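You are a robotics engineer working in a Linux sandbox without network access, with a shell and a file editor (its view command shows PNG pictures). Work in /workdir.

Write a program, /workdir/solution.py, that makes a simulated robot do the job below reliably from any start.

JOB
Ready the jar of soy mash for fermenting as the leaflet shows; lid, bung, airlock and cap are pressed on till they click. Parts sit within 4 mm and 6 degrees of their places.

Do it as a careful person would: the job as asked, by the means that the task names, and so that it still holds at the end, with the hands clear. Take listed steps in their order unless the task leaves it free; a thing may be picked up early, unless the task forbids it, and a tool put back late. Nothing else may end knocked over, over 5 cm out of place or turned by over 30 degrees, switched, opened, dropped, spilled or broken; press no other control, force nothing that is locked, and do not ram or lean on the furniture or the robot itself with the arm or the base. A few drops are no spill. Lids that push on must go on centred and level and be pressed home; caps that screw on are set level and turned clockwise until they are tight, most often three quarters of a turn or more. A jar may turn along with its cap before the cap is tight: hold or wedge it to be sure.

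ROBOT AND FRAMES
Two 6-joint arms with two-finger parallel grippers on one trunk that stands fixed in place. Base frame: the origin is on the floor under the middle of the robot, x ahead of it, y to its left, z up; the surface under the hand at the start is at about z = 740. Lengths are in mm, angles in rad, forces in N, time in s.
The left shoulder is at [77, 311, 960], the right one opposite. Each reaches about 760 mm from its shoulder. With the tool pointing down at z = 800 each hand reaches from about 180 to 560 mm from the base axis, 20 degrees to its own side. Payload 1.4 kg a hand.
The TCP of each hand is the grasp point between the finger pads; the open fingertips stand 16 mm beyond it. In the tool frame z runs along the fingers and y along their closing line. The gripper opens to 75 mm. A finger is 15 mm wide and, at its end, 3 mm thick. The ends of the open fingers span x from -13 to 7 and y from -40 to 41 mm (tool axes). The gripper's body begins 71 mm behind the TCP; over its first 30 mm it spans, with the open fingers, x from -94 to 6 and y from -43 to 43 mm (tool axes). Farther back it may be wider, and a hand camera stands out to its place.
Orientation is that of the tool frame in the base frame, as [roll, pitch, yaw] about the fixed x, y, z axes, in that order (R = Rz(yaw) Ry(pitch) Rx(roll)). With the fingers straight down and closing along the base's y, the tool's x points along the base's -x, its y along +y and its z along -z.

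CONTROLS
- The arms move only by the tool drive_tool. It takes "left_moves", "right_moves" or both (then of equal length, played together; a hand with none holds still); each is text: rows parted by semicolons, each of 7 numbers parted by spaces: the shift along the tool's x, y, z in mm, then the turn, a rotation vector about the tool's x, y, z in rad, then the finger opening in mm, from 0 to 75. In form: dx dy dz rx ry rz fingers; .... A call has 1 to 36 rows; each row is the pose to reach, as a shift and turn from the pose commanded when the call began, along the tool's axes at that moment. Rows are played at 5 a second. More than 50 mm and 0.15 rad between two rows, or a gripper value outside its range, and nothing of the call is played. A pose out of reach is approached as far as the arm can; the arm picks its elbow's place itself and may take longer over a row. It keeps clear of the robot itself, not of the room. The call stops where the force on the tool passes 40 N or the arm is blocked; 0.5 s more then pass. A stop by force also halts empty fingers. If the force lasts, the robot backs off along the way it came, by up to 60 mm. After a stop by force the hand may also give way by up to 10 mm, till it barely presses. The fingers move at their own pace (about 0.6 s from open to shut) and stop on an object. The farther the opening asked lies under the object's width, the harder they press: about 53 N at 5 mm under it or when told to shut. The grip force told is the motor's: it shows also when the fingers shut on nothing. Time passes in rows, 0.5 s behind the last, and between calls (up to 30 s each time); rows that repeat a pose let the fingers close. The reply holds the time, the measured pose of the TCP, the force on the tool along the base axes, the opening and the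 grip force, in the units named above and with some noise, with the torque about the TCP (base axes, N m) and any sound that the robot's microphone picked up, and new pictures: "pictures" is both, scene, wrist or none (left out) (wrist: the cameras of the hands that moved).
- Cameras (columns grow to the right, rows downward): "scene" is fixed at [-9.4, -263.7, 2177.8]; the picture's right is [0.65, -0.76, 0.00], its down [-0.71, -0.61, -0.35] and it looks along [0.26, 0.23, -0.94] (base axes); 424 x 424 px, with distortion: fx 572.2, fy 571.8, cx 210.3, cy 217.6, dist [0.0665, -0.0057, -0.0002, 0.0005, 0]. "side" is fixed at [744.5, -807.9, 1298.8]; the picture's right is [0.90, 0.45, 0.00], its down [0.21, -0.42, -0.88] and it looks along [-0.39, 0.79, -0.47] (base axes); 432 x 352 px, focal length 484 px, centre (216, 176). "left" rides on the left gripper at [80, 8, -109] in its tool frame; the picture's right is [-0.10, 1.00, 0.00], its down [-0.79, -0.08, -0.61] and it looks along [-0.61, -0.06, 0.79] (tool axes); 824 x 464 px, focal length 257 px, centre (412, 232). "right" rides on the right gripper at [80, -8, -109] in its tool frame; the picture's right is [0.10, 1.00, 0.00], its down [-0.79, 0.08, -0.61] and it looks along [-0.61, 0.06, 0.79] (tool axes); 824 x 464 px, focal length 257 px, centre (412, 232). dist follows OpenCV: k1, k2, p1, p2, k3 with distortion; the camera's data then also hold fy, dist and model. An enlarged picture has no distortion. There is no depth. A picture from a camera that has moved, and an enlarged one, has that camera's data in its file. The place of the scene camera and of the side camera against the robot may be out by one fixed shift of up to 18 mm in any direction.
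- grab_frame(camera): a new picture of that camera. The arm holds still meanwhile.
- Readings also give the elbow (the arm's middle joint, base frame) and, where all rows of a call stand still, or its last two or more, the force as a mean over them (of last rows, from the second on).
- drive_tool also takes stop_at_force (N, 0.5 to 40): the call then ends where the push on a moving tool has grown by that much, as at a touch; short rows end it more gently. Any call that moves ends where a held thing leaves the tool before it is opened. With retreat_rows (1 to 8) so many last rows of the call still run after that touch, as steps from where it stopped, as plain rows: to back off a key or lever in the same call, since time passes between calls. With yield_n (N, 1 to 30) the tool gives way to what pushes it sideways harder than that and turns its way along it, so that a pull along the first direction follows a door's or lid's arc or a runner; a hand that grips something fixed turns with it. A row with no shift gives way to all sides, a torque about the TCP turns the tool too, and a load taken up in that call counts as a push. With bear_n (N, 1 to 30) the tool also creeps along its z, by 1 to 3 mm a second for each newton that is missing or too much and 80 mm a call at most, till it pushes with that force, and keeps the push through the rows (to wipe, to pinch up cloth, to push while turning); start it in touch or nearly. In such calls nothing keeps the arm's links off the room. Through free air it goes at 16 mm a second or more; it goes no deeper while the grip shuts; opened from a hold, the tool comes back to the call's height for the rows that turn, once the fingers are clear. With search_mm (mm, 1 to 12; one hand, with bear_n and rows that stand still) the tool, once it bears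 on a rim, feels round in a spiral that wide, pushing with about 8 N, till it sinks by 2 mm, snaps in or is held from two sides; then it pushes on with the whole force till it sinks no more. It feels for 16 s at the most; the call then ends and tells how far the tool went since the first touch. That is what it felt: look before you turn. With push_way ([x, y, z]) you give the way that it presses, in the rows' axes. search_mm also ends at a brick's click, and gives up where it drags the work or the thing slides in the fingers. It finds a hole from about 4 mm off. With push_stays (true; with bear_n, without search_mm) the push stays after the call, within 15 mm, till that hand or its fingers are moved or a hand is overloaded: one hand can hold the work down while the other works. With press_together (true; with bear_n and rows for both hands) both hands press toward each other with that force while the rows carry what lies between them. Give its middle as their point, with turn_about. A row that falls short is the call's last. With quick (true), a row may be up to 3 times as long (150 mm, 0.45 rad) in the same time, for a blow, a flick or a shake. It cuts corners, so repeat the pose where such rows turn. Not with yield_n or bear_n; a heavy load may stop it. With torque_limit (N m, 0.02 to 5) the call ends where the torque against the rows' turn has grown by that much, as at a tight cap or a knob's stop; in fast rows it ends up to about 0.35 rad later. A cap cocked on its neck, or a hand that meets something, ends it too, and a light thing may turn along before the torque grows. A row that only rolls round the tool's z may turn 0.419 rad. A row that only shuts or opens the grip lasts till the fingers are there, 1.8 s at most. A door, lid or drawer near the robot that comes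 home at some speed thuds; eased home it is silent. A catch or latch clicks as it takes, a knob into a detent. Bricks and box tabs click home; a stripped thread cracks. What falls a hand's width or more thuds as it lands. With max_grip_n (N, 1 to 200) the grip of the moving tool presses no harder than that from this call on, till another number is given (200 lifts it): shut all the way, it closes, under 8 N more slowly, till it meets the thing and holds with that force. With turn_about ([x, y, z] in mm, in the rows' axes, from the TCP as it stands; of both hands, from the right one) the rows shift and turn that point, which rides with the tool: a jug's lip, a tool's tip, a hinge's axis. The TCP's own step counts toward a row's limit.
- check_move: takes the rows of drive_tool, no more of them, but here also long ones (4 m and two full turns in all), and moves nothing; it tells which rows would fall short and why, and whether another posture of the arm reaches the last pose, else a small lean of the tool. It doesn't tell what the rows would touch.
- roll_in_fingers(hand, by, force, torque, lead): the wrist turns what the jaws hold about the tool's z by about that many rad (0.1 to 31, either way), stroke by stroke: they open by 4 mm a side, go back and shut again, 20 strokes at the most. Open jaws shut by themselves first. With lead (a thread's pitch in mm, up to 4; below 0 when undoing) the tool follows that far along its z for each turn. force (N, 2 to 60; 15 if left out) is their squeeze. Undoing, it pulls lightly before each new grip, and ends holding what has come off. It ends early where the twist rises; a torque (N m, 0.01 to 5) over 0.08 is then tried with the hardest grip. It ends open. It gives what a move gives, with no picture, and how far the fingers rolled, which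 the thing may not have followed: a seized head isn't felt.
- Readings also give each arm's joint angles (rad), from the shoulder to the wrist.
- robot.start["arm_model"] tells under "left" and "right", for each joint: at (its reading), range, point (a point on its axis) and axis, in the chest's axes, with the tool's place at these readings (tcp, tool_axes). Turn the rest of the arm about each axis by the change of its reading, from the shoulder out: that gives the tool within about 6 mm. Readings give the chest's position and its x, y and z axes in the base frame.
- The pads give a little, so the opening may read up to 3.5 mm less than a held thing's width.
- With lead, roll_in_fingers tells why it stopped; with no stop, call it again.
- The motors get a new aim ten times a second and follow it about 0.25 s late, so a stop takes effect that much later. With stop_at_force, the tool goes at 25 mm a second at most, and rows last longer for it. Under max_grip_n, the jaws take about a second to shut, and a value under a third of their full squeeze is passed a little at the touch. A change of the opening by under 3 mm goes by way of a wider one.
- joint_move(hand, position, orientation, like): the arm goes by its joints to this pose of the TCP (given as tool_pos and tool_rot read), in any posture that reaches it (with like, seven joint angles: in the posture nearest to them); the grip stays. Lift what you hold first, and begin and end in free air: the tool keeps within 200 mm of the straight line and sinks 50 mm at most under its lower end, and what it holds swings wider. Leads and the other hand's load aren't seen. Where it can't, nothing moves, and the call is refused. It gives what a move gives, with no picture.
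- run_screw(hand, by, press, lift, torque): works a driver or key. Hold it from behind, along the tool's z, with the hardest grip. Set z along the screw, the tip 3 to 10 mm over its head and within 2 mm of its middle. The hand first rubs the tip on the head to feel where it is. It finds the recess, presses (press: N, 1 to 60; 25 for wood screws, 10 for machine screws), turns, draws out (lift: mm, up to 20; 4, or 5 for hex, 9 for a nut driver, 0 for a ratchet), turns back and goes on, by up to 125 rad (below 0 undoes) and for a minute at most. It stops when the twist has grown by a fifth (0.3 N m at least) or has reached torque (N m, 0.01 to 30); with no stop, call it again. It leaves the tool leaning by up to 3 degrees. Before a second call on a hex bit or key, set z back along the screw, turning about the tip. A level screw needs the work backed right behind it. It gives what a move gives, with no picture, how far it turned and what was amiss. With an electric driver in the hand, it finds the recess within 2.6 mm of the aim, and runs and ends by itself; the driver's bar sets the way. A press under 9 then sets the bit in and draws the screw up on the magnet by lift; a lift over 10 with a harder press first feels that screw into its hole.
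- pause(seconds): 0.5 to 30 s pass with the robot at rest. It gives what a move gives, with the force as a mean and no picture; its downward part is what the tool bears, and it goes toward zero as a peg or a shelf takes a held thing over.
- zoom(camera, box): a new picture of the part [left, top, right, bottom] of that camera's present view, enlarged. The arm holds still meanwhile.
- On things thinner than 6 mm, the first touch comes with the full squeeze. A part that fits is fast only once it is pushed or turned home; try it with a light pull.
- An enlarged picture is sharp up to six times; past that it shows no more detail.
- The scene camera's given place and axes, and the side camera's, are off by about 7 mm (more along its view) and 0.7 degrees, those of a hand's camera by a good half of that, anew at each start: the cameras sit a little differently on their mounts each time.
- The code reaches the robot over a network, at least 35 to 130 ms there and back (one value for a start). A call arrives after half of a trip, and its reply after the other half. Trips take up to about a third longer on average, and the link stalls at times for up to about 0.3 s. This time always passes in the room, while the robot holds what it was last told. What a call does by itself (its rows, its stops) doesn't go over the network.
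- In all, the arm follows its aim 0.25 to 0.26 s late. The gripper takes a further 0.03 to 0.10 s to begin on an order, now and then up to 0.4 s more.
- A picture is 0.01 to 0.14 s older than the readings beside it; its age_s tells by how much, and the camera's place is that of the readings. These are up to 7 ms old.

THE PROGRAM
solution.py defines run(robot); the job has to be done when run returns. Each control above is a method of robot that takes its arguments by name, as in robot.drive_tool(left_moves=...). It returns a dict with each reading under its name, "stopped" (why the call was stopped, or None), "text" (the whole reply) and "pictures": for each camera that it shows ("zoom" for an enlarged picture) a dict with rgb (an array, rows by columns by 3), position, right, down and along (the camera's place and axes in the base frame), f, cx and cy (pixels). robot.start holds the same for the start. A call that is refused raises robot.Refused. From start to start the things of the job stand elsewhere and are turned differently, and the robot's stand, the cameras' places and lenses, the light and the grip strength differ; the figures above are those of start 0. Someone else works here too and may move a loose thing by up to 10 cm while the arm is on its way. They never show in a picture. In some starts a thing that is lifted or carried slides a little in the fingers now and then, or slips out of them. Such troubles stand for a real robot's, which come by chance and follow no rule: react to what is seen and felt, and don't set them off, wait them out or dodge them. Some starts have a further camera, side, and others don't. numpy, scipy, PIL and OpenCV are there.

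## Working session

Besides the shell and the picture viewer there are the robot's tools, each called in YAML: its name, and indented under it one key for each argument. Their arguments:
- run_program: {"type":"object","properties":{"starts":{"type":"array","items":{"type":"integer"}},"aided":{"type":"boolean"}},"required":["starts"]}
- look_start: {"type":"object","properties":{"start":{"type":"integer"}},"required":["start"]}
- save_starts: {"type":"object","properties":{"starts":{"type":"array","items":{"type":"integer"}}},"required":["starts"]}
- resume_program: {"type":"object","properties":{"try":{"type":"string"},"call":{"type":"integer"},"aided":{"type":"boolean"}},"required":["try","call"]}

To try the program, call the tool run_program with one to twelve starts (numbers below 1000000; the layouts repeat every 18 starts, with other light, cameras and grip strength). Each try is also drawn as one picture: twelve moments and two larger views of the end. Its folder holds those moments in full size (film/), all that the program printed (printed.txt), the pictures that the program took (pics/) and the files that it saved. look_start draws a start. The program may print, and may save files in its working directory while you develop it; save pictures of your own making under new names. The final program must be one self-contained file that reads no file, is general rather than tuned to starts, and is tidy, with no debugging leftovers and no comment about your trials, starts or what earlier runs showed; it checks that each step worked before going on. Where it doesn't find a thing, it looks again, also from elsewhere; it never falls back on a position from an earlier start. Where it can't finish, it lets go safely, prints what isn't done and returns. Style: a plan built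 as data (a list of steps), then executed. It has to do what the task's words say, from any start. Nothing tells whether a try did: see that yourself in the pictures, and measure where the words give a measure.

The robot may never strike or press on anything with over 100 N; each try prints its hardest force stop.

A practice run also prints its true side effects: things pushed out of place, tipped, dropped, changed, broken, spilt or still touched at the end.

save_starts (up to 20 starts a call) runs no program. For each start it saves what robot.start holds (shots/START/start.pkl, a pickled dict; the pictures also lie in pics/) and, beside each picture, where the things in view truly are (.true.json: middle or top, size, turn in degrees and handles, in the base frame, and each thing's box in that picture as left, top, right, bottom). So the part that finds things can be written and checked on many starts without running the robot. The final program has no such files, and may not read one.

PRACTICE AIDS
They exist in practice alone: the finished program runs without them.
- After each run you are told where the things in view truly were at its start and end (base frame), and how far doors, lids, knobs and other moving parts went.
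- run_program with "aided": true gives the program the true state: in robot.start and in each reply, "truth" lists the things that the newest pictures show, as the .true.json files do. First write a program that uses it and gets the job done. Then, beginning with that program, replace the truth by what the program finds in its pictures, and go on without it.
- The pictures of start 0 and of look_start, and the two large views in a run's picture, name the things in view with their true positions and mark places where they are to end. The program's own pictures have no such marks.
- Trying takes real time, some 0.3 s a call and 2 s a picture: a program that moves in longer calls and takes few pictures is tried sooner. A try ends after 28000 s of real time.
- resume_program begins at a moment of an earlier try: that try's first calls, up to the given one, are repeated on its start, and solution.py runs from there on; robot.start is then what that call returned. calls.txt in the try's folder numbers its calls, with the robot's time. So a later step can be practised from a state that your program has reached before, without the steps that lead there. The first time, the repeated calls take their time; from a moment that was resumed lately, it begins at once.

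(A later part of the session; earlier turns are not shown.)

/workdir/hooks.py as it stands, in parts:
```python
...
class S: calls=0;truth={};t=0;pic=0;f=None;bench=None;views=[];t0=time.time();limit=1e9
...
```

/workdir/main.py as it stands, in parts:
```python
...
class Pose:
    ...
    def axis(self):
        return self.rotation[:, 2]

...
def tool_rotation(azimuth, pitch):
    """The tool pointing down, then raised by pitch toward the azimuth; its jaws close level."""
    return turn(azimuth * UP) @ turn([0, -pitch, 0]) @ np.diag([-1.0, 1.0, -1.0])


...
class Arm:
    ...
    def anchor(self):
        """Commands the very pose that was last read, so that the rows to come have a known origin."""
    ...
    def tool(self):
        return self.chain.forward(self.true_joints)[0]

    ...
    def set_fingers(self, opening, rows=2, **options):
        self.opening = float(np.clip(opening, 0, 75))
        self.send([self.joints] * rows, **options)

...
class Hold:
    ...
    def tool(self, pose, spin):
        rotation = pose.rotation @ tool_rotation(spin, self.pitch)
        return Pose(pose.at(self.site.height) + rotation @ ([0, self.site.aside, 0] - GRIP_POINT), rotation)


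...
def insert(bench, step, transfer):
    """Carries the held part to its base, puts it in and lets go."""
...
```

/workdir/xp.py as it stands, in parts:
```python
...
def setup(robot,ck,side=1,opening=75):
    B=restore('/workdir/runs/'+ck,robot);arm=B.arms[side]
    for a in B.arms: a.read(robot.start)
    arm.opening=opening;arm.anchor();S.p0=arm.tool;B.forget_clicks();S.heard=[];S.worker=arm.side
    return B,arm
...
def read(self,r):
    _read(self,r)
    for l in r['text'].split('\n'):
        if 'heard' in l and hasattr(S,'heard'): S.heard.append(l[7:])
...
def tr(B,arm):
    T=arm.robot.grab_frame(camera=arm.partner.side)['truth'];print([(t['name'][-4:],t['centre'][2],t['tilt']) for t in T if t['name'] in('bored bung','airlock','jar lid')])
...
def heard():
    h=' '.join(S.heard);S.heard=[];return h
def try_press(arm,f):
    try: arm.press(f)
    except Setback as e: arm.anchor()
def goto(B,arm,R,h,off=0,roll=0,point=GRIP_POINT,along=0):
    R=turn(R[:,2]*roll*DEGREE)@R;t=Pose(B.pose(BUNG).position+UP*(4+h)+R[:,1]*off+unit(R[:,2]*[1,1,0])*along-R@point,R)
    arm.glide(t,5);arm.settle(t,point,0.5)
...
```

```bash
cd /workdir; cat src/40_survey.py src/70_planning.py; cat xp.py; cat hooks.py
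```

```text
# ---------------------------------------------------------------------------------- the table from above

WORK_AREA = np.linspace(np.linspace([170, -640, TABLE], [300, 580, TABLE], 25),
                        np.linspace([780, -640, TABLE], [780, 580, TABLE], 25), 13).reshape(-1, 3)
BOARD_TOP = TABLE + 10


def work_area_in(view, heights):
    """The outline in a picture of the work area, at some heights over the table."""
    pixels, depth = view.project(np.vstack([WORK_AREA + height * UP for height in heights]))
    return cv2.convexHull(pixels[depth > 50].clip(0, view.size).astype(np.float32))[:, 0]


def take_overview(robot, camera, rig, posture=None):
    """One sharp picture of the work area, pieced together from enlargements by a camera that looks down on it."""
    frame = View(robot.grab_frame(camera=camera)["pictures"][camera], rig, posture)
    outline = work_area_in(frame, (0, 80))
    low, high = outline.min(0), outline.max(0)
    scale = max(frame.grain(frame.at_height((low + high) / 2, TABLE + 40)) / 0.8, 1)
    tile = frame.size / scale
    counts = np.maximum(np.ceil((high - low - 0.06 * tile) / (0.94 * tile)).astype(int), 1)
    centre = (frame.centre + 0.5 - low) * scale
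    mosaic = np.zeros((*((high - low) * scale).astype(int)[::-1], 3), np.uint8)
    for cell in itertools.product(*map(range, counts)):
        middle = (low + high) / 2 + (cell - (counts - 1) / 2) * 0.94 * tile
        first = np.clip(middle - tile / 2, 0, frame.size - tile)
        square = (first + np.array([[0, 0], [1, 0], [1, 1], [0, 1]]) * tile).astype(np.float32)
        if cv2.intersectConvexConvex(outline, square)[0] < 0.03 * tile.prod():
            continue
        piece = robot.zoom(camera=camera, box=[round(float(v)) for v in (*first, *(first + tile))])["pictures"]["zoom"]
        seen = frame.rgb[int(first[1]):int(first[1] + tile[1]), int(first[0]):int(first[0] + tile[0])]
        shrunk = cv2.resize(piece["rgb"], seen.shape[1::-1], interpolation=cv2.INTER_AREA)
        gain = 0.8 * np.median((seen + 1.0) / (shrunk + 1.0), (0, 1))
        ratio = frame.focal * scale / piece["f"]
        shift = centre - 0.5 - ratio * (np.array([piece["cx"], piece["cy"]]) - 0.5)
        cv2.warpAffine(cv2.transform(piece["rgb"], np.diag(gain)), np.c_[np.eye(2) * ratio, shift], mosaic.shape[1::-1],
                       mosaic, cv2.INTER_CUBIC, cv2.BORDER_TRANSPARENT)
    return View({"rgb": mosaic, "f": frame.focal * scale, "cx": centre[0], "cy": centre[1]}, rig, posture)


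def largest_patches(mask, least):
    """The pixels of each connected patch that has at least so many, largest first."""
    _, labels, stats, _ = cv2.connectedComponentsWithStats(mask.astype(np.uint8))
    order = 1 + np.argsort(-stats[1:, cv2.CC_STAT_AREA])
    return [np.argwhere(labels == label)[:, ::-1] for label in order if stats[label, cv2.CC_STAT_AREA] >= least]


def highest_peaks(picture, width, count):
    """The rows and columns of a picture's highest local maxima."""
    peaks = np.argwhere(picture == cv2.dilate(picture, np.ones((width, width), np.uint8)))
    return peaks[np.argsort(-picture[tuple(peaks.T)])[:count]]


class Survey:
    """Searches an overview for things by colour and outline. What is found is struck from the search."""

    def __init__(self, view):
        self.view, self.wood, self.paper = view, [], []
        logs = np.log(cv2.GaussianBlur(view.rgb, (0, 0), 1).astype(np.float32) + 5)
        self.tints = np.dstack([logs[..., 0] - logs[..., 1], logs[..., 2] - logs[..., 1], logs[..., 1]])
        self.free = np.zeros(view.rgb.shape[:2], np.float32)
        self.paint(work_area_in(view, [0]), 1)
        self.grain = view.grain(view.at_height(view.size / 2, TABLE))
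        samples = self.tints[::8, ::8][self.free[::8, ::8] > 0]
        cloth = np.percentile(samples, [25, 50, 50], axis=0).diagonal()
        for _ in range(12):
            cloth = np.average(samples, 0, np.exp(-0.5 * length((samples - cloth) / [0.05, 0.05, 0.4]) ** 2))
        self.tints -= cloth
        self.ground = np.maximum(CLOTH.likeness(self.tints), WOOD.likeness(self.tints))
        table = np.vstack(largest_patches(self.thick(CLOTH.likeness(self.tints) * self.free > 0.7, 15), 20000 / self.grain ** 2))
        self.free[:] = 0
        self.paint(table, 1)

    def paint(self, pixels, value):
        cv2.fillConvexPoly(self.free, cv2.convexHull(np.round(pixels).astype(np.int32)), value)

    def thick(self, mask, width):
        """The parts of a mask that are at least so many mm wide."""
        radius = width / 2 / self.grain
        core = cv2.distanceTransform(mask.astype(np.uint8), cv2.DIST_L2, 5) > radius
        return cv2.distanceTransform((~core).astype(np.uint8), cv2.DIST_L2, 5) <= radius + 1

    def strike(self, shape, pose):
        """Takes the place of a body from the search; a ring leaves its middle free."""
        pixels = self.view.project(pose.outward(shape.skin))[0].reshape(-1, 16, 2)
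        for i in range(16):
            self.paint(pixels[:, [i - 1, i]].reshape(-1, 2), 0)

    def find_boards(self):
        wood = self.thick(~self.thick(WOOD.likeness(self.tints) * self.free < 0.4, 9), 16)
        self.wood = [cv2.convexHull(pixels.astype(np.float32))[:, 0] for pixels in largest_patches(wood, 20000 / self.grain ** 2)]

    def find_leaflet(self):
        paper = self.thick(~self.thick(WHITE.likeness(self.tints) * self.free < 0.4, 4), 7)
        for pixels in largest_patches(paper, 8000 / self.grain ** 2):
            points = self.view.at_height(pixels, TABLE)
            if np.percentile(points[:, 0], 1) > 520 and np.ptp(points[:, 1]) > 200:
                self.paint(pixels, 0)
                self.paper = [pixels[::20]]
                return

    def boards(self):
        """The wooden boards, as (box, pose) pairs."""
        rectangles = [cv2.minAreaRect(self.view.at_height(pixels, BOARD_TOP)[:, :2].astype(np.float32)) for pixels in self.wood]
        return [(Box(*sides, 20), Pose([*middle, TABLE], turn(angle * DEGREE * UP)))
                for middle, sides, angle in rectangles if min(sides) > 120 and middle[0] < 680]

    def fixtures(self):
        """The boards, and the leaflet that leans back behind the jar, as (box, pose) pairs."""
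        fixtures = self.boards()
        for pixels in self.paper:
            points = self.view.at_height(pixels, TABLE)
            front = np.percentile(points[:, 0], 1)
            across = points[points[:, 0] < front + 40, 1]
            foot = Pose([front, (across.min() + across.max()) / 2, TABLE], turn([0, 15 * DEGREE, 0]))
            fixtures.append((Box(100, np.ptp(across), 280), foot * Pose([50, 0, 140])))
        return fixtures

    def floor(self, view, shape, pose):
        """The height of the ground under a body that a view shows at a pose, and whether that ground is level."""
        place = set_down(view, shape, pose, TABLE + 5).at(shape.middle)
        aside = min([board.distance(frame.inward(place) * [1, 1, 0]) for board, frame in self.boards()], default=0)
        return BOARD_TOP if aside < 0 else TABLE, aside <= -10 or aside > shape.radius + 8

    def landmark(self, view, shape, pose, lean):
        """A landmark for a body that a view shows at a pose, right to about a lean, set down on what lies under it."""
        floor, level = self.floor(view, shape, pose)
        if level and abs(pose.axis[2]) > np.cos(lean):
            return Landmark(set_down(view, shape, turned(shape, pose, UP * np.sign(pose.axis[2])), floor), 20, 0.5, 0.005)
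        return Landmark(set_down(view, shape, pose, floor), 20, 4, 0.25)

    def likely_places(self, shape, likeness, count):
        """The pixels around which most of a colour lies, in a patch of a body's size with bare ground about it."""
        def blur(picture, reach):
            return cv2.GaussianBlur(cv2.resize(picture, None, fx=0.25, fy=0.25, interpolation=cv2.INTER_AREA),
                                    (0, 0), reach / self.grain / 4)

        score = blur(likeness, 0.75 * shape.radius) * blur(self.ground, 1.5 * shape.size) ** 2
        return [4 * peak[::-1] + 1.5 for peak in highest_peaks(score, 7, count) if score[tuple(peak)] > 0.002]

    def mean_at(self, picture, pixels):
        columns, rows = np.clip(np.round(pixels), 0, self.view.size - 1).astype(int).T
        return picture[rows, columns].mean()

    def best_match(self, shape, likeness, ranked, lean, apart=True):
        """Refines the most promising poses, and keeps the one whose edges and colour agree best."""
        best, most = NO_MATCH, 0.15
        for pose in most_promising(ranked, 5):
            match = fit_edges(self.view, shape, pose, 10 + 70 * lean, lean)
            if match.quality < 0.4:
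                continue
            inside = self.view.project(match.pose.outward(shape.filling))[0]
            _, rim, normals, _ = self.view.edges(shape, match.pose, 3)
            open_ground = np.maximum(*(self.mean_at(self.ground, rim + side * normals) for side in (4, -4))) if apart else 1
            merit = match.quality * np.sqrt(self.mean_at(likeness, inside) * open_ground) * (1.15 if match.pose.tilt < 0.5 else 1)
            if merit > most:
                best, most = match, merit
        return best

    def search(self, shape, likeness, tilts, lean=0.3):
        """Finds a body that rests within a lean of one of the tilts, given how likely each pixel belongs to it."""
        likeness = (1 - self.ground) * likeness
        likeness *= self.free * np.where(self.thick(likeness > 0.2, 2.7 * shape.radius), 0.1, 1)
        ranked, floor = [], TABLE + 5
        for pixel in self.likely_places(shape, likeness, 6):
            place = self.view.at_height(pixel, floor + min(shape.middle, 1.2 * shape.radius))
            poses = [resting(shape, place, axis, floor) for axis in tilted_axes(tilts, shape.size)]
            ranked += slide_outlines(self.view, shape, poses, 0.8 * shape.size, likeness)
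        return self.best_match(shape, likeness, ranked, lean)

    def search_sleeve(self, jar):
        """Finds the sleeve on its circle round the jar."""
        likeness = SLEEVE.colour.likeness(self.tints) * np.maximum(self.free, 0.5)
        poses = [Pose(jar.position + SLEEVE_OFFSET * heading(side)) for side in all_round(60)]
        ranked = [slide_outlines(self.view, SLEEVE.shape, [pose], 4, likeness)[0] for pose in poses]
        return self.best_match(SLEEVE.shape, likeness, ranked, 0.02, apart=False)
# ---------------------------------------------------------------------------------- planning

GAPE = 10.0  # by how much the fingers stand wider than a part, before they take it
AWKWARD = 12.0  # the cost from which it may pay to lay a part down and take it anew


@dataclass(frozen=True, eq=False)
class Hold:
    """A way to hold a part: at a site, with the tool pitched against the part's axis."""

    site: Site
    pitch: float

    def tool(self, pose, spin):
        rotation = pose.rotation @ tool_rotation(spin, self.pitch)
        return Pose(pose.at(self.site.height) + rotation @ ([0, self.site.aside, 0] - GRIP_POINT), rotation)


@dataclass
class Transfer:
    """Which arm takes a part how, and the tool's poses where it picks it up and lets it go."""

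    cost: float
    arm: Arm
    hold: Hold
    pick: Pose
    place: Pose
    final: bool = True


def possible_holds(part):
    """The holds in which only the pads touch the part."""
    holds = [Hold(site, pitch * DEGREE) for site in part.sites for pitch in range(-180, 180, 6)]
    lifted = Pose(UP * 1000)
    return [hold for hold in holds
            if clearance(hand_cloud(hold.site.width + GAPE), [hold.tool(lifted, 0.0)], [(part.shape, lifted)])[0] > 0]


def likeness(tool, other):
    """One for the same tool pose, fading within some 40 mm and 20 degrees."""
    return np.exp(8 * ((tool.rotation * other.rotation).sum() - 3) - (length(tool.position - other.position) / 40) ** 2)


def rate_holds(bench, arm, part, pose, holds, gape=GAPE, hover=HOVER):
    """For each hold that can be had with a part at a pose: its cost and the tool's pose, at the best spin."""
    spins = np.arctan2(pose.axis[1], pose.axis[0]) + all_round(30)
    obstacles = [(body, frame) for body, frame in bench.obstacles(without=part)
                 if length(frame.position - pose.position) < 260 + body.size]
    rated = {}
    for hold in holds:
        tools, costs = [], []
        for tool in (hold.tool(pose, spin) for spin in spins):
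            if tool.axis[2] > -0.03 or abs(tool.rotation[2, 1]) > 0.45:
                continue
            joints = arm.reach(tool)
            above = None if joints is None else arm.reach(raised(tool, hover))
            if above is not None:
                spare = np.minimum(arm.chain.spare(joints), arm.chain.spare(above)).clip(0.05)
                tools.append(tool)
                costs.append(((0.15 / spare) ** 2).sum() + 0.4 * (joints[4] - np.pi / 2) ** 2 + 0.2 * joints[5] ** 2
                             + (tool.rotation[2, 1] / 0.3) ** 2 + (min(tool.position[1] * arm.outward - 50, 0) / 120) ** 2
                             + 2 * sum(likeness(tool, tried) for tried in bench.tried))
        if tools:
            cloud = hand_cloud(hold.site.width + gape)
            gaps = clearance(cloud, tools + [raised(tool, 20) for tool in tools], obstacles).reshape(2, -1).min(0)
            costs = np.where(gaps > 0, costs + 4 / (2 + abs(gaps)), np.inf)
            if np.isfinite(costs.min()):
                rated[hold] = costs.min(), tools[costs.argmin()]
    return rated


def over_base(bench, step, height):
    """The upright pose of a step's part over the mouth of its base, with its foot at a height."""
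    return Pose(bench.pose(step.base).at(step.entry) + UP * (height - step.entry))


def staging_poses(bench, arm, part):
    """Poses in which a part could be laid down on bare table, to be taken anew."""
    obstacles = bench.obstacles(without=part)
    places = [np.array([x, y * arm.outward, TABLE]) for x in (280, 330, 380, 430) for y in range(0, 560, 40)]
    room = [min(body.distance(frame.inward(place + 8 * UP + 55 * heading(all_round(12)))).min()
                for body, frame in obstacles) for place in places]
    places = [place for place, gap in zip(places, room) if gap > 25]
    places.sort(key=lambda place: length(place - [340, 330 * arm.outward, TABLE]))
    return [resting(part.shape, place, axis, TABLE + 1) for place in places[:12:3] for axis in tilted_axes(part.rests, 12)]


def rate_places(bench, arm, step, holds):
    """For each hold in which an arm can do a step: its cost and the tool's pose where the part may be let go."""
    rated = rate_holds(bench, arm, step.part, over_base(bench, step, step.seat + step.slide), holds, 6, step.depth + 35)
    return {hold: (cost + hold.site.cost + ((hold.pitch - 0.6) / 0.35) ** 2, tool) for hold, (cost, tool) in rated.items()}


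def plan_transfer(bench, step):
    """The best way to bring a part to its place; if no one hold serves at both ends, to a better pose on the table."""
< truncated lines 272-354 >
...ess(B,arm,height=55,span=0,bias=(0,0),off=(0,0,0),forces=(4,7,11)):
    top=B.pose(AIRLOCK).at(height+2)+off;over=arm.tool.moved(top+3*UP-arm.tool.outward(FINGERTIP))
    arm.set_fingers(span);arm.glide(over.moved(18*UP));arm.settle(over.moved(15*UP),FINGERTIP,1.5);arm.glide(over,4);arm.settle(over,FINGERTIP,0.6);S.p0=over;rep(arm,'over')
    arm.dip(arm.tool.outward(FINGERTIP)[2]-top[2]+2);rep(arm,'dip')
    for f in forces:
        if B.clicked: break
        arm.press(f);rep(arm,'press%g'%f)
    arm.glide(raised(arm.tool,35),6);arm.set_fingers(75);rep(arm,'up');B.forget_clicks()
def truth(tag):
    print(tag,[(t['name'][-7:],t['centre'][2],t['tilt']) for t in S.truth if t['name'] in('bored bung','airlock','jar lid')])
def see(B,arm,tag): B.look(arm,[LID]);truth(tag)
def out_in(B,arm):
    grab_airlock(B,arm);low=arm.tool
    arm.glide(low.moved(10*UP),2);rep(arm,'lifted')
    arm.set_fingers(50);arm.glide(raised(arm.tool,40),6);arm.set_fingers(75);rep(arm,'released')
def hover(B,arm,height=58,h=3):
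    top=B.pose(AIRLOCK).at(height);over=arm.tool.moved(top+h*UP-arm.tool.outward(FINGERTIP))
    arm.set_fingers(0);arm.glide(over.moved(18*UP));arm.settle(over.moved(15*UP),FINGERTIP,1.5);arm.glide(over,4);arm.settle(over,FINGERTIP,0.6);S.p0=over.moved(-h*UP);rep(arm,'over')
def weak_trial(robot,G,h,forces,off=(0,0,0),after=None):
    B,arm=setup(robot,'047_start189/ck7.pkl')
    B.marks[AIRLOCK].pose=B.pose(AIRLOCK).moved(np.array(off,float))
    grab_airlock(B,arm,G,h=h);print(S.last['right_finger_force'])
    for f in forces:
        try: arm.press(f)
        except Setback as e: print(e);arm.anchor()
        rep(arm,'G%g press%g'%(G,f))
        if B.clicked: break
    if after: after(B,arm)
    arm.set_fingers(50);rep(arm,'open')
def level_trial(robot,G,h,forces,off=(0,0,0),roll=0,pitch=90,after=None):
    B,arm=setup(robot,'047_start189/ck7.pkl')
    tool=Hold(Site(h,34),pitch*DEGREE).tool(B.pose(AIRLOCK).moved(2*UP),36*DEGREE);tool=tool.moved(tool.rotation@off,tool.axis*roll*DEGREE)
    B.move(arm,raised(tool,30));arm.opening=48;arm.glide(tool,5);arm.settle(tool,GRIP_POINT,0.6)
    grip_force(arm,G);S.p0=tool;rep(arm,'at');arm.set_fingers(0);rep(arm,'grip')
    for f in forces:
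        try: arm.press(f)
        except Setback as e: print(e);arm.anchor()
        rep(arm,'G%g press%g'%(G,f))
        if B.clicked: break
    if after: after(B,arm)
    arm.set_fingers(50);rep(arm,'open')
def pinch_trial(B,arm,G,forces):
    arm.set_fingers(0,8,max_grip_n=G);S.p0=arm.tool;rep(arm,'G%g ff%s'%(G,S.last[arm.side+'_finger_force']))
    for f in forces:
        try: arm.press(f)
        except Setback as e: print(e);arm.anchor()
        rep(arm,' press%g'%f)
        if B.clicked or arm.tool.position[2]<S.p0.position[2]-4: break
    arm.set_fingers(48);c=B.clicked;B.forget_clicks();return c
def tr(B,arm):
    T=arm.robot.grab_frame(camera=arm.partner.side)['truth'];print([(t['name'][-4:],t['centre'][2],t['tilt']) for t in T if t['name'] in('bored bung','airlock','jar lid')])
def pull(B,arm):
    arm.set_fingers(0,8,max_grip_n=12);S.p0=arm.tool
    for f in 3,5,7,9,11,13:
        j=arm.joints.copy();push=arm.bearing(arm.true_joints,GRIP_POINT,f);slip=-arm.SHOULDER*arm.FRICTION
        try: arm.send([j+push*s+slip for s in (0.3,0.6,0.8,1,1)]+[j]*2)
        except Setback as e: print(e);arm.anchor()
        hit=any('pop' in h for h in S.heard);rep(arm,'pull%g'%f)
        if hit: break
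    arm.set_fingers(48)
def heard():
    h=' '.join(S.heard);S.heard=[];return h
def try_press(arm,f):
    try: arm.press(f)
    except Setback as e: arm.anchor()
def goto(B,arm,R,h,off=0,roll=0,point=GRIP_POINT,along=0):
    R=turn(R[:,2]*roll*DEGREE)@R;t=Pose(B.pose(BUNG).position+UP*(4+h)+R[:,1]*off+unit(R[:,2]*[1,1,0])*along-R@point,R)
    arm.glide(t,5);arm.settle(t,point,0.5)
def unlatch(B,arm,R):
    arm.set_fingers(48);goto(B,arm,R,27);arm.set_fingers(0,4,max_grip_n=12);heard();h=''
    for f in 7.5,8.2,9,10,11,13:
        j=arm.joints.copy();push=arm.bearing(arm.true_joints,GRIP_POINT,f);slip=-arm.SHOULDER*arm.FRICTION
        try: arm.send([j+push*s+slip for s in (0.3,0.6,0.8,1,1)]+[j]*2)
        except Setback as e: arm.anchor()
        h=heard()
        if 'pop' in h: break
    arm.set_fingers(48);return '%g:%s'%(f,h+heard())
def relook(B,arm):
    B.stand(BUNG,B.pose(BUNG).position,1.5);B.stand(AIRLOCK,B.pose(BUNG).position+4*UP,1.5);B.stand(LID,B.pose(BUNG).position-20*UP,1.5)
    for a in arm,arm.partner: B.look(a,[BUNG,AIRLOCK])
    T={t['name']:t['centre'][2] for t in S.truth};return T.get('bored bung'),T.get('airlock')
def series(robot,method,n,seed=0,ck='059_start212/ck7.pkl'):
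    B,arm=setup(robot,ck,opening=48);R=tool_rotation(np.arctan2(*arm.tool.axis[1::-1]),85*DEGREE);rng=np.random.default_rng(seed);out=[]
    for k in range(n):
        tag,h=method(B,arm,R,rng);out.append('%s %s'%(tag,h))
        if 'pop' in h:
            arm.set_fingers(48);goto(B,arm,R,25);arm.set_fingers(0,6,max_grip_n=2);try_press(arm,4.5);h=heard();out[-1]+=' AGAIN '+h
            if 'snap' not in h: break
        u=unlatch(B,arm,R)
        for _ in range(2):
            if u.count('snap')>=u.count('pop'): u=unlatch(B,arm,R)
        z=relook(B,arm)
        if z not in((881,907),(880,906)): out.append('%s %s'%(u,z))
        if z[0] is None or z[1] is None or z[0]>882 or abs(z[1]-907)>3: break
    print(len(out),'; '.join(out))
def m_pinch(G=1,h=25,so=0.8,sr=1.2):
    def m(B,arm,R,rng):
        off,roll=rng.normal(size=2)*[so,sr];goto(B,arm,R,h,off,roll);hh=arm.tool.outward(GRIP_POINT)[2]-B.pose(BUNG).position[2]-4
        arm.set_fingers(0,6,max_grip_n=G);heard()
        for f in 3.5,4.5:
            try_press(arm,f);s=heard()
            if s: break
        arm.set_fingers(48);return '%.1f/%.1f/h%.0f/%g'%(off,roll,hh,f),s+heard()
    return m
"""dev harness: tracing, overlays, checkpoints"""
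import os,sys,pickle,time,traceback,re,functools
os.environ['OMP_NUM_THREADS']='1'
import numpy as np,cv2
import main
from main import *
from ld import draw,TH,rough
np.set_printoptions(precision=1,suppress=True,linewidth=200)
cv2.setNumThreads(1)
class S: calls=0;truth={};t=0;pic=0;f=None;bench=None;views=[];t0=time.time();limit=1e9
def say(*a):
    if S.f is None: S.f=open('trace.txt','w')
    print('[%d %.0f]'%(S.calls,S.t),*a,file=S.f,flush=True)
class Tap:
    def __init__(s,robot,start=None): s._r=robot;s.start=start or robot.start;s.Refused=robot.Refused;s.note(robot.start)
    def note(s,r):
        S.t=r.get('time_s',S.t)
        if r.get('truth'): S.truth=r['truth']
    def __getattr__(s,n):
        f=getattr(s._r,n)
        def g(**k):
            try: r=f(**k)
            except s.Refused as e: say('REFUSED',n,e);raise
            S.calls+=1;s.note(r);S.last=r
            ex=[l for l in r['text'].split('\n') if l.strip() and not re.match(r'\s*(time_s|left_|right_|chest|\(|picture|zoom)',l)]
            if r['stopped'] or (ex and n!='zoom' and any(w in r['text'] for w in('sound','click','thud','heard','short'))): say('CALL',n,r['stopped'],[e for e in ex if 'joints allow' not in e])
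            return r
        return g
NAME={v:k for k,v in TH.items()};NAME[WEIGHTS[1]]='stoneware weight'
def truth_err(thing,pose):
    T=[t for t in S.truth if t['name']==NAME.get(thing)]
    if not T: return ''
    c=lambda t:(rough(t).at(thing.shape.height/2) if thing is JAR else np.array(t['centre']))
    t=min(T,key=lambda t:length(c(t)-pose.at(thing.shape.height/2)))
    return 'vsTruth %s tilt %.1f/%.1f'%(pose.at(thing.shape.height/2)-c(t),pose.tilt/DEGREE,t['tilt'])
def wrap(owner,name,after=None,before=None):
    f=getattr(owner,name)
    @functools.wraps(f)
    def g(*a,**k):
        if before: before(*a,**k)
        r=f(*a,**k)
        if after: after(r,*a,**k)
        return r
    setattr(owner,name,g)
FITS=[]
def note_fit(m,bench,view,thing,guess): FITS.append((view,thing,guess,m,list(view.screens)))
for _n in 'sight','sight_loose':
    def _mk(f):
        def g(bench,view,thing):
            guess=bench.marks[thing].pose;m=f(bench,view,thing);note_fit(m,bench,view,thing,guess);return m
        return g
    setattr(Bench,_n,_mk(getattr(Bench,_n)))
def after_photo(v,*a): S.view=v;S.rgb=v.rgb
wrap(Bench,'photograph',after_photo)
def after_look(found,bench,arm,wanted=(),*a,**k):
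    v=S.view;v.rgb=S.rgb;img=v.rgb.copy();S.pic+=1;nm={t.shape:t for t in bench.marks};out=[]
    for view,t,guess,m,scr in FITS:
        view.screens=scr
        if t in found: draw(view,[(t.shape,bench.marks[t].pose)],img,sp=7)
        elif t in wanted: draw(view,[(t.shape,guess)],img,col=(0,0,255),sp=7)
        out.append('%s%s q%.2f'%('' if t in found else '!',t.name[-7:],m.quality)+(' d%s'%(bench.marks[t].pose.position-guess.position) if t in wanted else ''))
    cv2.imwrite('L%03d.jpg'%S.pic,cv2.cvtColor(img[::-1,::-1],cv2.COLOR_RGB2BGR),[1,88])
    pickle.dump([dict(pic=dict(rgb=cv2.imencode('.png',v.rgb)[1],f=v.focal,c=v.centre),pose=v.pose)]+[dict(name=t.name,guess=g,match=m,screens=[(nm[b].name if b in nm else b if isinstance(b,Fingers) else 'PALM' if b is PALM else 'GLASS' if b is GLASS else 'CAM',p) for b,p in scr]) for _,t,g,m,scr in FITS],open('L%03d.pkl'%S.pic,'wb'))
    v.rgb=None
    say('look L%03d'%S.pic,arm.side[0],'; '.join(out));FITS.clear()
    for t in wanted:
        if t in found and S.last.get('truth') and arm.side==S.worker: say('      ',t.name[-7:],truth_err(t,bench.marks[t].pose))
S.worker=''
wrap(Bench,'look',after_look,lambda *a,**k:FITS.clear())
def desc(t): z=t.axis;return '%s az%.0f p%.0f'%(t.position.round(),np.arctan2(z[1],z[0])/DEGREE,np.arccos(np.clip(-z[2],-1,1))/DEGREE)
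def after_plan(T,bench,step,*a,**k): S.worker=T.arm.side;say('plan',step.part.name,T.arm.side,'final' if T.final else 'STAGE','c%.1f h%.0f ph%.0f'%(T.cost,T.hold.site.height,T.hold.pitch/DEGREE),desc(T.pick),'->',desc(T.place))
wrap(main,'plan_transfer',after_plan)
wrap(Arm,'set_fingers',lambda r,arm,o,*a,**k:say('fingers %.0f -> %.1f'%(o,arm.width),'tool',arm.tool.position,'F',arm.force))
def before_press(arm,*a): S.z=arm.tool.position
wrap(Arm,'press',lambda r,arm,f,*a:say('press',f,'moved',arm.tool.position-S.z,'F',arm.force,'clicked',arm.clicked),before_press)
def before_settle(*a,**k): S.c0=S.calls
KF=[]
def before_kick(arm,aim,step): S.kj=arm.joints.copy();S.kk=arm.kicks.copy()
def after_kick(r,arm,aim,step):
    if not KF: KF.append(open('kicks.txt','w'))
    print(S.calls,arm.side[0],arm.load.name[-6:].strip() if arm.load else '-',*(step*1e3).round(1),'|',*((arm.joints-S.kj)*1e3).round(1),'|',*(S.kk[(step>0).astype(int),np.arange(6)]*1e3).round(1),file=KF[0],flush=True)
wrap(Arm,'kick',after_kick,before_kick)
wrap(Arm,'comes_loose',lambda r,arm:say('comes_loose',r,arm.tool.position-S.z),lambda arm:before_press(arm,0))
wrap(Arm,'settle',lambda r,arm,goal,point=np.zeros(3),*a,**k:say('settle n=%d'%(S.calls-S.c0),(arm.tool*Pose(point)).step_to(goal*Pose(point))*[1,1,1,57,57,57]),before_settle)
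def rel(bench,step,h): return misfit(over_base(bench,step,h),bench.pose(step.part))*[1,1,1,57,57,57]
wrap(main,'watch',lambda r,bench,arm,step,*a,**k:say('   held-vs-entry',rel(bench,step,step.entry)[:5]))
wrap(main,'lower',lambda r,bench,arm,step:say('lower',r,'vs seat',rel(bench,step,step.seat)[:5],'F',arm.force))
wrap(main,'check',lambda r,bench,arm,step,*a:say('CHECK',step.part.name,a,r,rel(bench,step,step.seat)[:5] if step.part in bench.marks else 'unseen'))
wrap(Arm,'dip',lambda r,arm,d,*a:say('dip %.1f'%d,'moved',arm.tool.position-S.z,'F',arm.force),before_press)
def after_survey(r,bench,survey):
    v=survey.view;img=v.rgb.copy();scr=v.screens;v.screens=[];draw(v,[(t.shape,bench.pose(t)) for t in bench.marks],img);S.pic+=1;v.screens=scr
    cv2.imwrite('S%03d.jpg'%S.pic,cv2.cvtColor(img,cv2.COLOR_RGB2BGR),[1,85]);pickle.dump(dict(rgb=cv2.imencode('.png',v.rgb)[1],f=v.focal,c=v.centre,pose=v.pose,truth=S.truth,done=len(bench.done),marks={t.name:bench.pose(t) for t in bench.marks}),open('S%03d.pkl'%S.pic,'wb'))
    say('survey S%03d'%S.pic,'missing',[t.name for t in bench.SEARCH_ORDER+[JAR,SLEEVE] if t not in bench.marks])
wrap(Bench,'search',after_survey)
wrap(Bench,'jar_in_place',lambda r,b:say('jar_in_place',r))
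def after_cal(r,bench):
    S.truth=bench.robot.start.get('truth',[])
    for t,m in bench.marks.items():
        if t in NAME: say('   ',t.name[-8:],truth_err(t,m.pose))
wrap(Bench,'calibrate',after_cal)
_init=Setback.__init__
def sb(self,*a):
    say('SETBACK',*a);Exception.__init__(self,*a)
    if time.time()-S.t0>S.limit: raise KeyboardInterrupt
Setback.__init__=sb
SHARED={id(o):n for n,o in [*vars(main).items(),*[('WEIGHTS[%d]'%i,w) for i,w in enumerate(WEIGHTS)],*[('PLAN[%d]'%i,w) for i,w in enumerate(PLAN)]] if isinstance(o,(Thing,Shape,Step))}
SHARED.update({id(eval(n).shape):n+'.shape' for n in list(SHARED.values()) if isinstance(eval(n),Thing)})
class P(pickle.Pickler):
    def persistent_id(s,o):
        if isinstance(o,Tap): return 'ROBOT'
        if isinstance(o,np.ndarray) and o.ndim>=2 and o.size>100000: return 'np.zeros((2,2,3))'
        return SHARED.get(id(o))
def checkpoint(bench,step):
    n=len(bench.done);say('=== STEP',n,step.part.name,'real %.0f cpu %.0f'%(time.time()-S.t0,time.process_time()))
    if not os.path.exists('ck%d.pkl'%n):
        with open('ck%d.pkl'%n,'wb') as f: pickle.dump((S.calls,S.pic,bench.robot.start),f);P(f).dump(bench)
    if n>=S.stop: raise KeyboardInterrupt
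wrap(main,'fit',before=checkpoint)
def restore(path,robot):
    with open(path,'rb') as f:
        S.calls,S.pic,start=pickle.load(f);ROBOT=Tap(robot,start)
        class U(pickle.Unpickler):
            def persistent_load(s,n): return ROBOT if n=='ROBOT' else eval(n)
        b=U(f).load()
        for a in b.arms: a.rig.chain=a.chain=Chain(start,a.side)
        b.suspect=None;b.arms[0].partner,b.arms[1].partner=b.arms[::-1]
        for a in b.arms: a.misses=0;a.lookouts=[Pose([x,y*a.outward,940],tool_rotation(az*a.outward*DEGREE,p*DEGREE)) for x,y,az,p in ((420,330,0,12),(340,260,15,30),(420,170,-35,28))]
        b.adjust()
        return b
def verdict(robot):
    T=robot.grab_frame(camera='scene')['truth'];J=[t for t in T if t['name']=='mash jar'][0];c=rough(J).position[:2];sl=c+79.2*heading(J['yaw']*DEGREE)[:2]
    say('VERDICT',' '.join('%s %.1f/%.0f/%.0f'%(t['name'][-5:],length(np.array(t['centre'][:2])-(sl if 'therm' in t['name'] else c)),t['centre'][2],t['tilt']) for t in T if t['name'] in TH and t is not J))
def go(robot,resume=None,stop=99,limit=3000):
    S.stop=stop;S.limit=limit
    try:
        if resume:
            b=restore(resume,robot);carry_out(b,PLAN[len(b.done):]);report(b,persist(b,finish))
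        else: main.run(Tap(robot))
    except KeyboardInterrupt: pass
    except Exception: say(traceback.format_exc());print(traceback.format_exc()[-300:])
    try: verdict(robot)
    except Exception as e: say('no verdict',e)
    say('END real %.0f cpu %.0f'%(time.time()-S.t0,time.process_time()))
```

```bash
cd /workdir; sed -n 1,25p xp.py; cat solution.py; sed -n 88,144p src/70_planning.py
```

```text
import hooks
from hooks import *
def setup(robot,ck,side=1,opening=75):
    B=restore('/workdir/runs/'+ck,robot);arm=B.arms[side]
    for a in B.arms: a.read(robot.start)
    arm.opening=opening;arm.anchor();S.p0=arm.tool;B.forget_clicks();S.heard=[];S.worker=arm.side
    return B,arm
_read=Arm.read
def read(self,r):
    _read(self,r)
    for l in r['text'].split('\n'):
        if 'heard' in l and hasattr(S,'heard'): S.heard.append(l[7:])
Arm.read=read
def rep(arm,tag):
    r=S.last;print(tag,(S.p0.step_to(arm.tool)*[1,1,1,57,57,57]).round(1).tolist(),'F',r.get(arm.side+'_wrist_force'),'w',arm.width,S.heard);S.heard=[]
def grip_force(arm,n):
    arm.read(arm.robot.drive_tool(**{arm.side+'_moves':';'.join(['0 0 0 0 0 0 %g'%arm.opening]*4)},max_grip_n=n))
def grab_airlock(B,arm,n=None,h=50):
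    tool=arm.tool.moved(B.pose(AIRLOCK).at(h)-arm.tool.outward(GRIP_POINT))
    arm.opening=46;arm.glide(raised(tool,30));arm.glide(tool,5);arm.settle(tool,GRIP_POINT,0.6)
    if n: grip_force(arm,n)
    arm.set_fingers(0);S.p0=arm.tool;rep(arm,'grip')
def wrench_ramp(arm,wrench,scales,point=GRIP_POINT):
    j0=arm.joints.copy();push=arm.chain.forward(arm.true_joints,point)[1].T@wrench/arm.STIFFNESS;hit=False
    for k in scales:
import sys
sys.path.insert(0,'/workdir')
from xp import *
def run(robot):
    B,arm=setup(robot,'059_start212/ck7.pkl',opening=48);R=tool_rotation(np.arctan2(*arm.tool.axis[1::-1]),85*DEGREE)
    pinch_trial(B,arm,1,[3.5,4])
    for G,o in (1,0),(1.75,0),(3,0),(1,33.5),(1,33),(1,32):
        goto(B,arm,R,30);arm.set_fingers(o,8,max_grip_n=G);z=arm.tool.position[2];out=[G,o,arm.width,S.last['right_finger_force']]
        for f in 2,3,4,5,6,7,8,10,12,14:
            try_press(arm,f);out.append('%g:%.1f%s'%(f,arm.tool.position[2]-z,heard()))
            if arm.tool.position[2]<z-3: break
        print(*out);arm.set_fingers(48)
    tr(B,arm)
def rate_places(bench, arm, step, holds):
    """For each hold in which an arm can do a step: its cost and the tool's pose where the part may be let go."""
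    rated = rate_holds(bench, arm, step.part, over_base(bench, step, step.seat + step.slide), holds, 6, step.depth + 35)
    return {hold: (cost + hold.site.cost + ((hold.pitch - 0.6) / 0.35) ** 2, tool) for hold, (cost, tool) in rated.items()}


def plan_transfer(bench, step):
    """The best way to bring a part to its place; if no one hold serves at both ends, to a better pose on the table."""
    part, holds = step.part, possible_holds(step.part)
    places = {arm: rate_places(bench, arm, step, holds) for arm in bench.arms}
    transfers = [Transfer(cost + places[arm][hold][0], arm, hold, tool, places[arm][hold][1]) for arm in bench.arms
                 for hold, (cost, tool) in rate_holds(bench, arm, part, bench.pose(part), places[arm]).items()]
    for arm in bench.arms if all(transfer.cost > AWKWARD for transfer in transfers) else []:
        picks = rate_holds(bench, arm, part, bench.pose(part), holds)
        for pose in staging_poses(bench, arm, part) if picks else []:
            onward = [cost + places[heir][hold][0] for heir in bench.arms
                      for hold, (cost, _) in rate_holds(bench, heir, part, pose, places[heir]).items()]
            for hold, (cost, tool) in (rate_holds(bench, arm, part, pose, picks) if onward else {}).items():
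                cost += picks[hold][0] + min(onward) + AWKWARD / 2
                transfers.append(Transfer(cost, arm, hold, picks[hold][1], tool, final=False))
    if not transfers:
        raise Setback(f"the {part.name} cannot be taken as it lies")
    return min(transfers, key=lambda transfer: transfer.cost)


def share_seen(eye, points, screens):
    return 1 - np.any([body.hides(pose.inward(eye), pose.inward(points)) for body, pose in screens], 0).mean()


def watch_post(bench, step, transfer):
    """A pose for the free hand from which it sees the part meet its base, across the working hand's view."""
    worker, watcher, part, base = transfer.arm, transfer.arm.partner, step.part.shape, step.base.shape
    held, working = over_base(bench, step, step.entry + 3), transfer.place.moved(UP * (step.depth + 3))
    screens = [(body, pose) for body, pose in bench.screens(step.base) if body is not part]
    screens += hand_screens(working) + [(Fingers(transfer.hold.site.width), working)]
    sights = [(held.outward(part.skin), screens)] + [
        (bench.pose(step.base).outward(base.skin[base.skin[:, 2] >= share * base.height]), screens + [(part, held)])
        for share in (0, 0.7)]
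    passed = transfer.place, working, worker.tool, raised(working)
    obstacles = bench.obstacles() + [(HAND, tool) for tool in passed]
    links = np.vstack([worker.chain.links(worker.nearest(tool, worker.true_joints)) for tool in passed])
    own_view = unit(held.position - (working * worker.rig.seat).position)
    posts = []
    for azimuth, elevation, distance in itertools.product(np.arange(-130, 31, 10) * DEGREE * watcher.outward,
                                                          np.array([18, 28, 38, 50]) * DEGREE, (300, 360)):
        view = heading(azimuth) * np.cos(elevation) - UP * np.sin(elevation)
        eye, rotation = held.position - distance * view, tool_rotation(azimuth, 58 * DEGREE - elevation)
        tool = Pose(eye - rotation @ watcher.rig.seat.position, rotation)
        joints = watcher.reach(tool)
        if joints is None or min(clearance(hand_cloud(75), [tool], obstacles)[0], watcher.elbow_room(joints, links)) < 20:
            continue
        seen = np.prod([0.05 + share_seen(eye, points, hiding) for points, hiding in sights])
        effort = distance / 2000 + length(tool.position - watcher.tool.position) / 5000
        posts.append((seen * length(np.cross(own_view, view)) * np.cos(elevation) * np.exp(-2 * effort), tool))
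    if not posts:
        raise Setback(f"there is no place from which to watch the {step.base.name}")
    return most_promising(posts, 1)[0]
```

```bash
cd /workdir; cat > solution.py <<'E'
import sys
sys.path.insert(0,'/workdir')
from xp import *
def sf(arm,o,n,**k):
    try: arm.set_fingers(o,n,**k);return ''
    except Setback as e: ff=S.last['right_finger_force'];arm.anchor();return 'STOP'
def run(robot):
    B,arm=setup(robot,'059_start212/ck7.pkl',opening=48);R=tool_rotation(np.arctan2(*arm.tool.axis[1::-1]),85*DEGREE)
    for G in 200,1.5:
      for o in 34.3,34,33.8,33.6,33.4,33.2,33:
        s=sf(arm,40,3,max_grip_n=G);s+=sf(arm,o,6,max_grip_n=G);out=[G,o,s,arm.width,S.last['right_finger_force']]
        for _ in range(2): r=arm.robot.pause(seconds=0.5);out+=[r['right_gripper_width'],r['right_finger_force']]
        print(*out,heard())
    for G,o in (200,33.6),(200,33.6),(200,33.3),(200,33),(1.5,33.3),(1.5,33),(1.5,32):
        sf(arm,48,3);goto(B,arm,R,27);s=sf(arm,40,3,max_grip_n=G);s+=sf(arm,o,6,max_grip_n=G);z=arm.tool.position[2];out=[G,o,s,arm.width,S.last['right_finger_force']]
        for f in 2.5,3.5,4.5,6,7,8,10,12,14:
            try_press(arm,f);out.append('%g:%.1f%s'%(f,arm.tool.position[2]-z,heard()))
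            if arm.tool.position[2]<z-4: break
        print(*out)
    sf(arm,48,3);tr(B,arm)
E
```

```text
(no output)
```

resume_program:
  try: "059_start212"
  call: 311
  aided: true

```text
start 212: the program ran to its end; ended at 764 s after 136 calls; force stops 0; side effects: none; picture: runs/064_start212/film.png
truly, at the start (base frame, mm): mash jar middle [537.0, 52.0, 800.0], turned -83.0 degrees; pressing plate middle [654.0, 424.0, 770.0], turned -171.0 degrees; stoneware weight middle [473.0, 385.0, 758.0], turned -90.0 degrees; stoneware weight middle [473.0, 295.0, 758.0], turned -90.0 degrees; sealing ring middle [568.0, 215.0, 754.0], turned -90.0 degrees; airlock float middle [486.0, -388.0, 754.0], turned 24.0 degrees; dial thermometer middle [396.0, -134.0, 774.0], turned -125.0 degrees; jar lid middle [566.0, -111.0, 765.0], turned 167.0 degrees; bored bung middle [411.0, -292.0, 751.0], turned 143.0 degrees; airlock middle [368.0, -140.0, 773.0], turned 177.0 degrees; airlock cap middle [436.0, -354.0, 753.0], turned 14.0 degrees; airlock board middle [533.0, -210.0, 765.0], turned -90.0 degrees; weight board middle [533.0, 290.0, 745.0], turned -90.0 degrees; gift box left front ear middle [273.0, -109.0, 581.0], turned to -0.0 degrees (shut 90.0, open 0.0); gift box left side middle [273.0, -7.0, 581.0], turned to 0.0 degrees (shut 90.0, open 0.0)
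truly, at the end (base frame, mm): mash jar middle [537.0, 52.0, 800.0], turned -83.0 degrees; pressing plate middle [536.0, 70.0, 829.0], turned 128.0 degrees; stoneware weight middle [536.0, 69.0, 819.0], turned -125.0 degrees; stoneware weight middle [535.0, 69.0, 835.0], turned -111.0 degrees; sealing ring middle [536.0, 69.0, 844.0], turned -108.0 degrees; airlock float middle [486.0, -388.0, 754.0], turned 24.0 degrees; dial thermometer middle [396.0, -134.0, 774.0], turned -125.0 degrees; jar lid middle [536.0, 69.0, 865.0], turned 169.0 degrees; bored bung middle [536.0, 69.0, 881.0], turned 174.0 degrees; airlock middle [536.0, 69.0, 905.0], turned -175.0 degrees; airlock cap middle [436.0, -354.0, 753.0], turned 14.0 degrees; weight board middle [533.0, 290.0, 745.0], turned -90.0 degrees; jar leaflet middle [799.0, 87.0, 873.0], turned -90.0 degrees; airlock board middle [533.0, -210.0, 765.0], turned -90.0 degrees; gift box left side middle [273.0, -7.0, 581.0], turned to 0.0 degrees (shut 90.0, open 0.0); gift box left front ear middle [273.0, -109.0, 581.0], turned to -0.0 degrees (shut 90.0, open 0.0)
truly, parts that move: gift box left front ear turns from 90 (shut) to 0 (open) degrees: -0 at the start, -0 to -0 on the way, -0 at the end; gift box left side turns from 90 (shut) to 0 (open) degrees: 0 at the start, 0 to 0 on the way, 0 at the end
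200 34.3  34.6 0.2 34.6 0.1 34.6 0.1 
200 34  33.8 1.9 33.8 1.0 33.8 1.5 
200 33.8  34.0 0.5 34.0 0.0 34.0 0.7 
200 33.6  34.3 0.3 34.3 0.2 34.3 0.0 
200 33.4  33.9 4.9 33.9 4.8 33.9 5.3 
200 33.2  34.1 5.7 34.1 5.8 34.1 5.1 
200 33  33.9 6.1 33.9 6.4 33.9 6.4 
1.5 34.3  34.1 0.0 34.1 1.4 34.1 1.4 
1.5 34  34.2 0.3 34.2 0.3 34.2 0.6 
1.5 33.8  33.7 0.1 33.7 0.3 33.7 0.5 
1.5 33.6  34.2 0.3 34.2 0.2 34.2 0.5 
1.5 33.4 STOP 33.5 9.2 33.5 9.3 33.5 9.8 
1.5 33.2 STOP 32.7 56.4 46.9 0.1 34.0 4.8 
1.5 33 STOP 46.8 0.6 33.5 10.4 46.8 0.1 
200 33.6  33.9 2.5 2.5:-0.4 3.5:-2.1snap 4.5:-8.1
200 33.6  34.2 0.9 2.5:-7.4
200 33.3  33.9 5.3 2.5:0.1 3.5:0.1 4.5:-0.0 6:0.1 7:-9.6
200 33  34.0 6.0 2.5:-0.2 3.5:-0.2 4.5:-0.2 6:-0.2 7:-1.0 8:-8.9
1.5 33.3 STOP 47.1 0.1 2.5:-3.6 3.5:-12.8
1.5 33 STOP 41.2 0.0 2.5:0.2 3.5:-11.9
1.5 32  33.6 5.9 2.5:-0.0 3.5:-0.2 4.5:-0.1 6:-0.2 7:0.1 8:-9.0
[(' lid', 865.0, 0), ('bung', 881.0, 0), ('lock', 905.0, 0)]
```

```bash
cd /workdir; sed -n 310,314p runs/059_start212/calls.txt | cut -c1-300; cat > solution.py <<'E'
import sys
sys.path.insert(0,'/workdir')
from xp import *
def run(robot):
    B,arm=setup(robot,'059_start212/ck7.pkl',opening=48);R=tool_rotation(np.arctan2(*arm.tool.axis[1::-1]),85*DEGREE)
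    for wide in 37,40,48:
      for o in 34,33.8,33.7,33.6,33.5,33.4,33.3,33:
        out=[wide,o]
        for k in range(6):
            arm.set_fingers(wide,2);arm.set_fingers(o,5);out+=['%.1f/%.1f'%(arm.width,S.last['right_finger_force'])]
        print(*out,heard())
    arm.set_fingers(48);tr(B,arm)
E
```

```text
310 514.5 s drive_tool
311 515.5 s drive_tool
312 517.6 s drive_tool
313 521.8 s drive_tool
314 522.8 s drive_tool
```

resume_program:
  try: "059_start212"
  call: 311
  aided: true

```text
start 212: the program crashed; ended at 598 s after 65 calls; force stops 0; side effects: jar airlock is still touched; picture: runs/065_start212/film.png
truly, at the start (base frame, mm): mash jar middle [537.0, 52.0, 800.0], turned -83.0 degrees; pressing plate middle [654.0, 424.0, 770.0], turned -171.0 degrees; stoneware weight middle [473.0, 385.0, 758.0], turned -90.0 degrees; stoneware weight middle [473.0, 295.0, 758.0], turned -90.0 degrees; sealing ring middle [568.0, 215.0, 754.0], turned -90.0 degrees; airlock float middle [486.0, -388.0, 754.0], turned 24.0 degrees; dial thermometer middle [396.0, -134.0, 774.0], turned -125.0 degrees; jar lid middle [566.0, -111.0, 765.0], turned 167.0 degrees; bored bung middle [411.0, -292.0, 751.0], turned 143.0 degrees; airlock middle [368.0, -140.0, 773.0], turned 177.0 degrees; airlock cap middle [436.0, -354.0, 753.0], turned 14.0 degrees; airlock board middle [533.0, -210.0, 765.0], turned -90.0 degrees; weight board middle [533.0, 290.0, 745.0], turned -90.0 degrees; gift box left front ear middle [273.0, -109.0, 581.0], turned to -0.0 degrees (shut 90.0, open 0.0); gift box left side middle [273.0, -7.0, 581.0], turned to 0.0 degrees (shut 90.0, open 0.0)
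truly, at the end (base frame, mm): mash jar middle [537.0, 52.0, 800.0], turned -83.0 degrees; pressing plate middle [536.0, 70.0, 829.0], turned 128.0 degrees; stoneware weight middle [536.0, 69.0, 819.0], turned -125.0 degrees; stoneware weight middle [535.0, 69.0, 835.0], turned -111.0 degrees; sealing ring middle [536.0, 69.0, 844.0], turned -108.0 degrees; airlock float middle [486.0, -388.0, 754.0], turned 24.0 degrees; dial thermometer middle [396.0, -134.0, 774.0], turned -125.0 degrees; jar lid middle [535.0, 69.0, 865.0], turned 168.0 degrees; bored bung middle [535.0, 69.0, 881.0], turned 173.0 degrees; airlock middle [535.0, 69.0, 907.0], turned -175.0 degrees; airlock cap middle [436.0, -354.0, 753.0], turned 14.0 degrees; weight board middle [533.0, 290.0, 745.0], turned -90.0 degrees; jar leaflet middle [799.0, 87.0, 873.0], turned -90.0 degrees; airlock board middle [533.0, -210.0, 765.0], turned -90.0 degrees; gift box left side middle [273.0, -7.0, 581.0], turned to 0.0 degrees (shut 90.0, open 0.0); gift box left front ear middle [273.0, -109.0, 581.0], turned to -0.0 degrees (shut 90.0, open 0.0)
truly, parts that move: gift box left front ear turns from 90 (shut) to 0 (open) degrees: -0 at the start, -0 to -0 on the way, -0 at the end; gift box left side turns from 90 (shut) to 0 (open) degrees: 0 at the start, 0 to 0 on the way, 0 at the end
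37 34 33.6/1.3 33.8/0.2 34.0/0.6 34.0/0.1 33.9/0.2 33.7/0.0 
37 33.8 34.3/0.1 34.2/0.0 34.0/0.1 33.9/0.0 33.8/0.0 34.0/0.0 
37 33.7 34.2/0.1 34.0/0.0 34.0/0.1 33.8/0.2 33.8/0.1 34.0/0.0 
37 33.6 34.1/0.0 34.1/0.0 34.1/0.0 34.0/0.0 33.8/0.0 33.7/0.1 
37 33.5 34.1/0.1 34.0/0.1 34.0/0.0 34.0/0.0 33.9/0.1 34.2/0.1 
Traceback (most recent call last):
  File "solution.py", line 10, in run
    arm.set_fingers(wide,2);arm.set_fingers(o,5);out+=['%.1f/%.1f'%(arm.width,S.last['right_finger_force'])]
                            ~~~~~~~~~~~~~~~^^^^^
  File "/workdir/hooks.py", line 41, in g
    r=f(*a,**k)
  File "/workdir/main.py", line 1228, in set_fingers
    self.send([self.joints] * rows, **options)
    ~~~~~~~~~^^^^^^^^^^^^^^^^^^^^^^^^^^^^^^^^^
  File "/workdir/main.py", line 1138, in send
    raise Setback(f"the {self.side} arm did not get there ({reply['stopped'] or 'out of reach'})")
main.Setback: the right arm did not get there (stopped in row 5 (right hand): the held thing left the tool; the commanded pose is now the measured one)
```

```bash
cd /workdir; cat > solution.py <<'E'
import sys
sys.path.insert(0,'/workdir')
from xp import *
def run(robot):
    B,arm=setup(robot,'059_start212/ck7.pkl',opening=48);R=tool_rotation(np.arctan2(*arm.tool.axis[1::-1]),85*DEGREE)
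    def d(os,**k):
        r=arm.robot.drive_tool(right_moves=';'.join('0 0 0 0 0 0 %.3f'%o for o in os),**k);arm.read(r)
        return '%.1f/%.1f%s'%(r['right_gripper_width'],r['right_finger_force'],'S' if r['stopped'] else '')
    for o in 33.6,33.5,33.4,33.3,33.2,33,32.7,32.4,32:
        out=['ramp',o]
        for k in range(3):
            d([38]*3);out+=[d(list(np.linspace(35,o,16))+[o]*3)]
        print(*out,heard())
    for G in 1,2,4:
        out=['G',G]
        for w in 48,47.7,47.4,47.1,46.8,44,40,38:
            d([52]*3);d([w]*3);t=S.t;out+=[w,d([0]*8,max_grip_n=G),'%.1fs'%(S.t-t)]
        print(*out,heard())
    print([d([0]*5,max_grip_n=1) for _ in range(4)])
    d([48]*3);print([d([0],max_grip_n=1) for _ in range(5)])
    for n in 12,30:
        d([48]*3);print('ramp G1',d(list(np.linspace(36,30,n))+[30]*3,max_grip_n=1),d([0]*4))
    d([48]*3);tr(B,arm)
E
```

```text
(no output)
```

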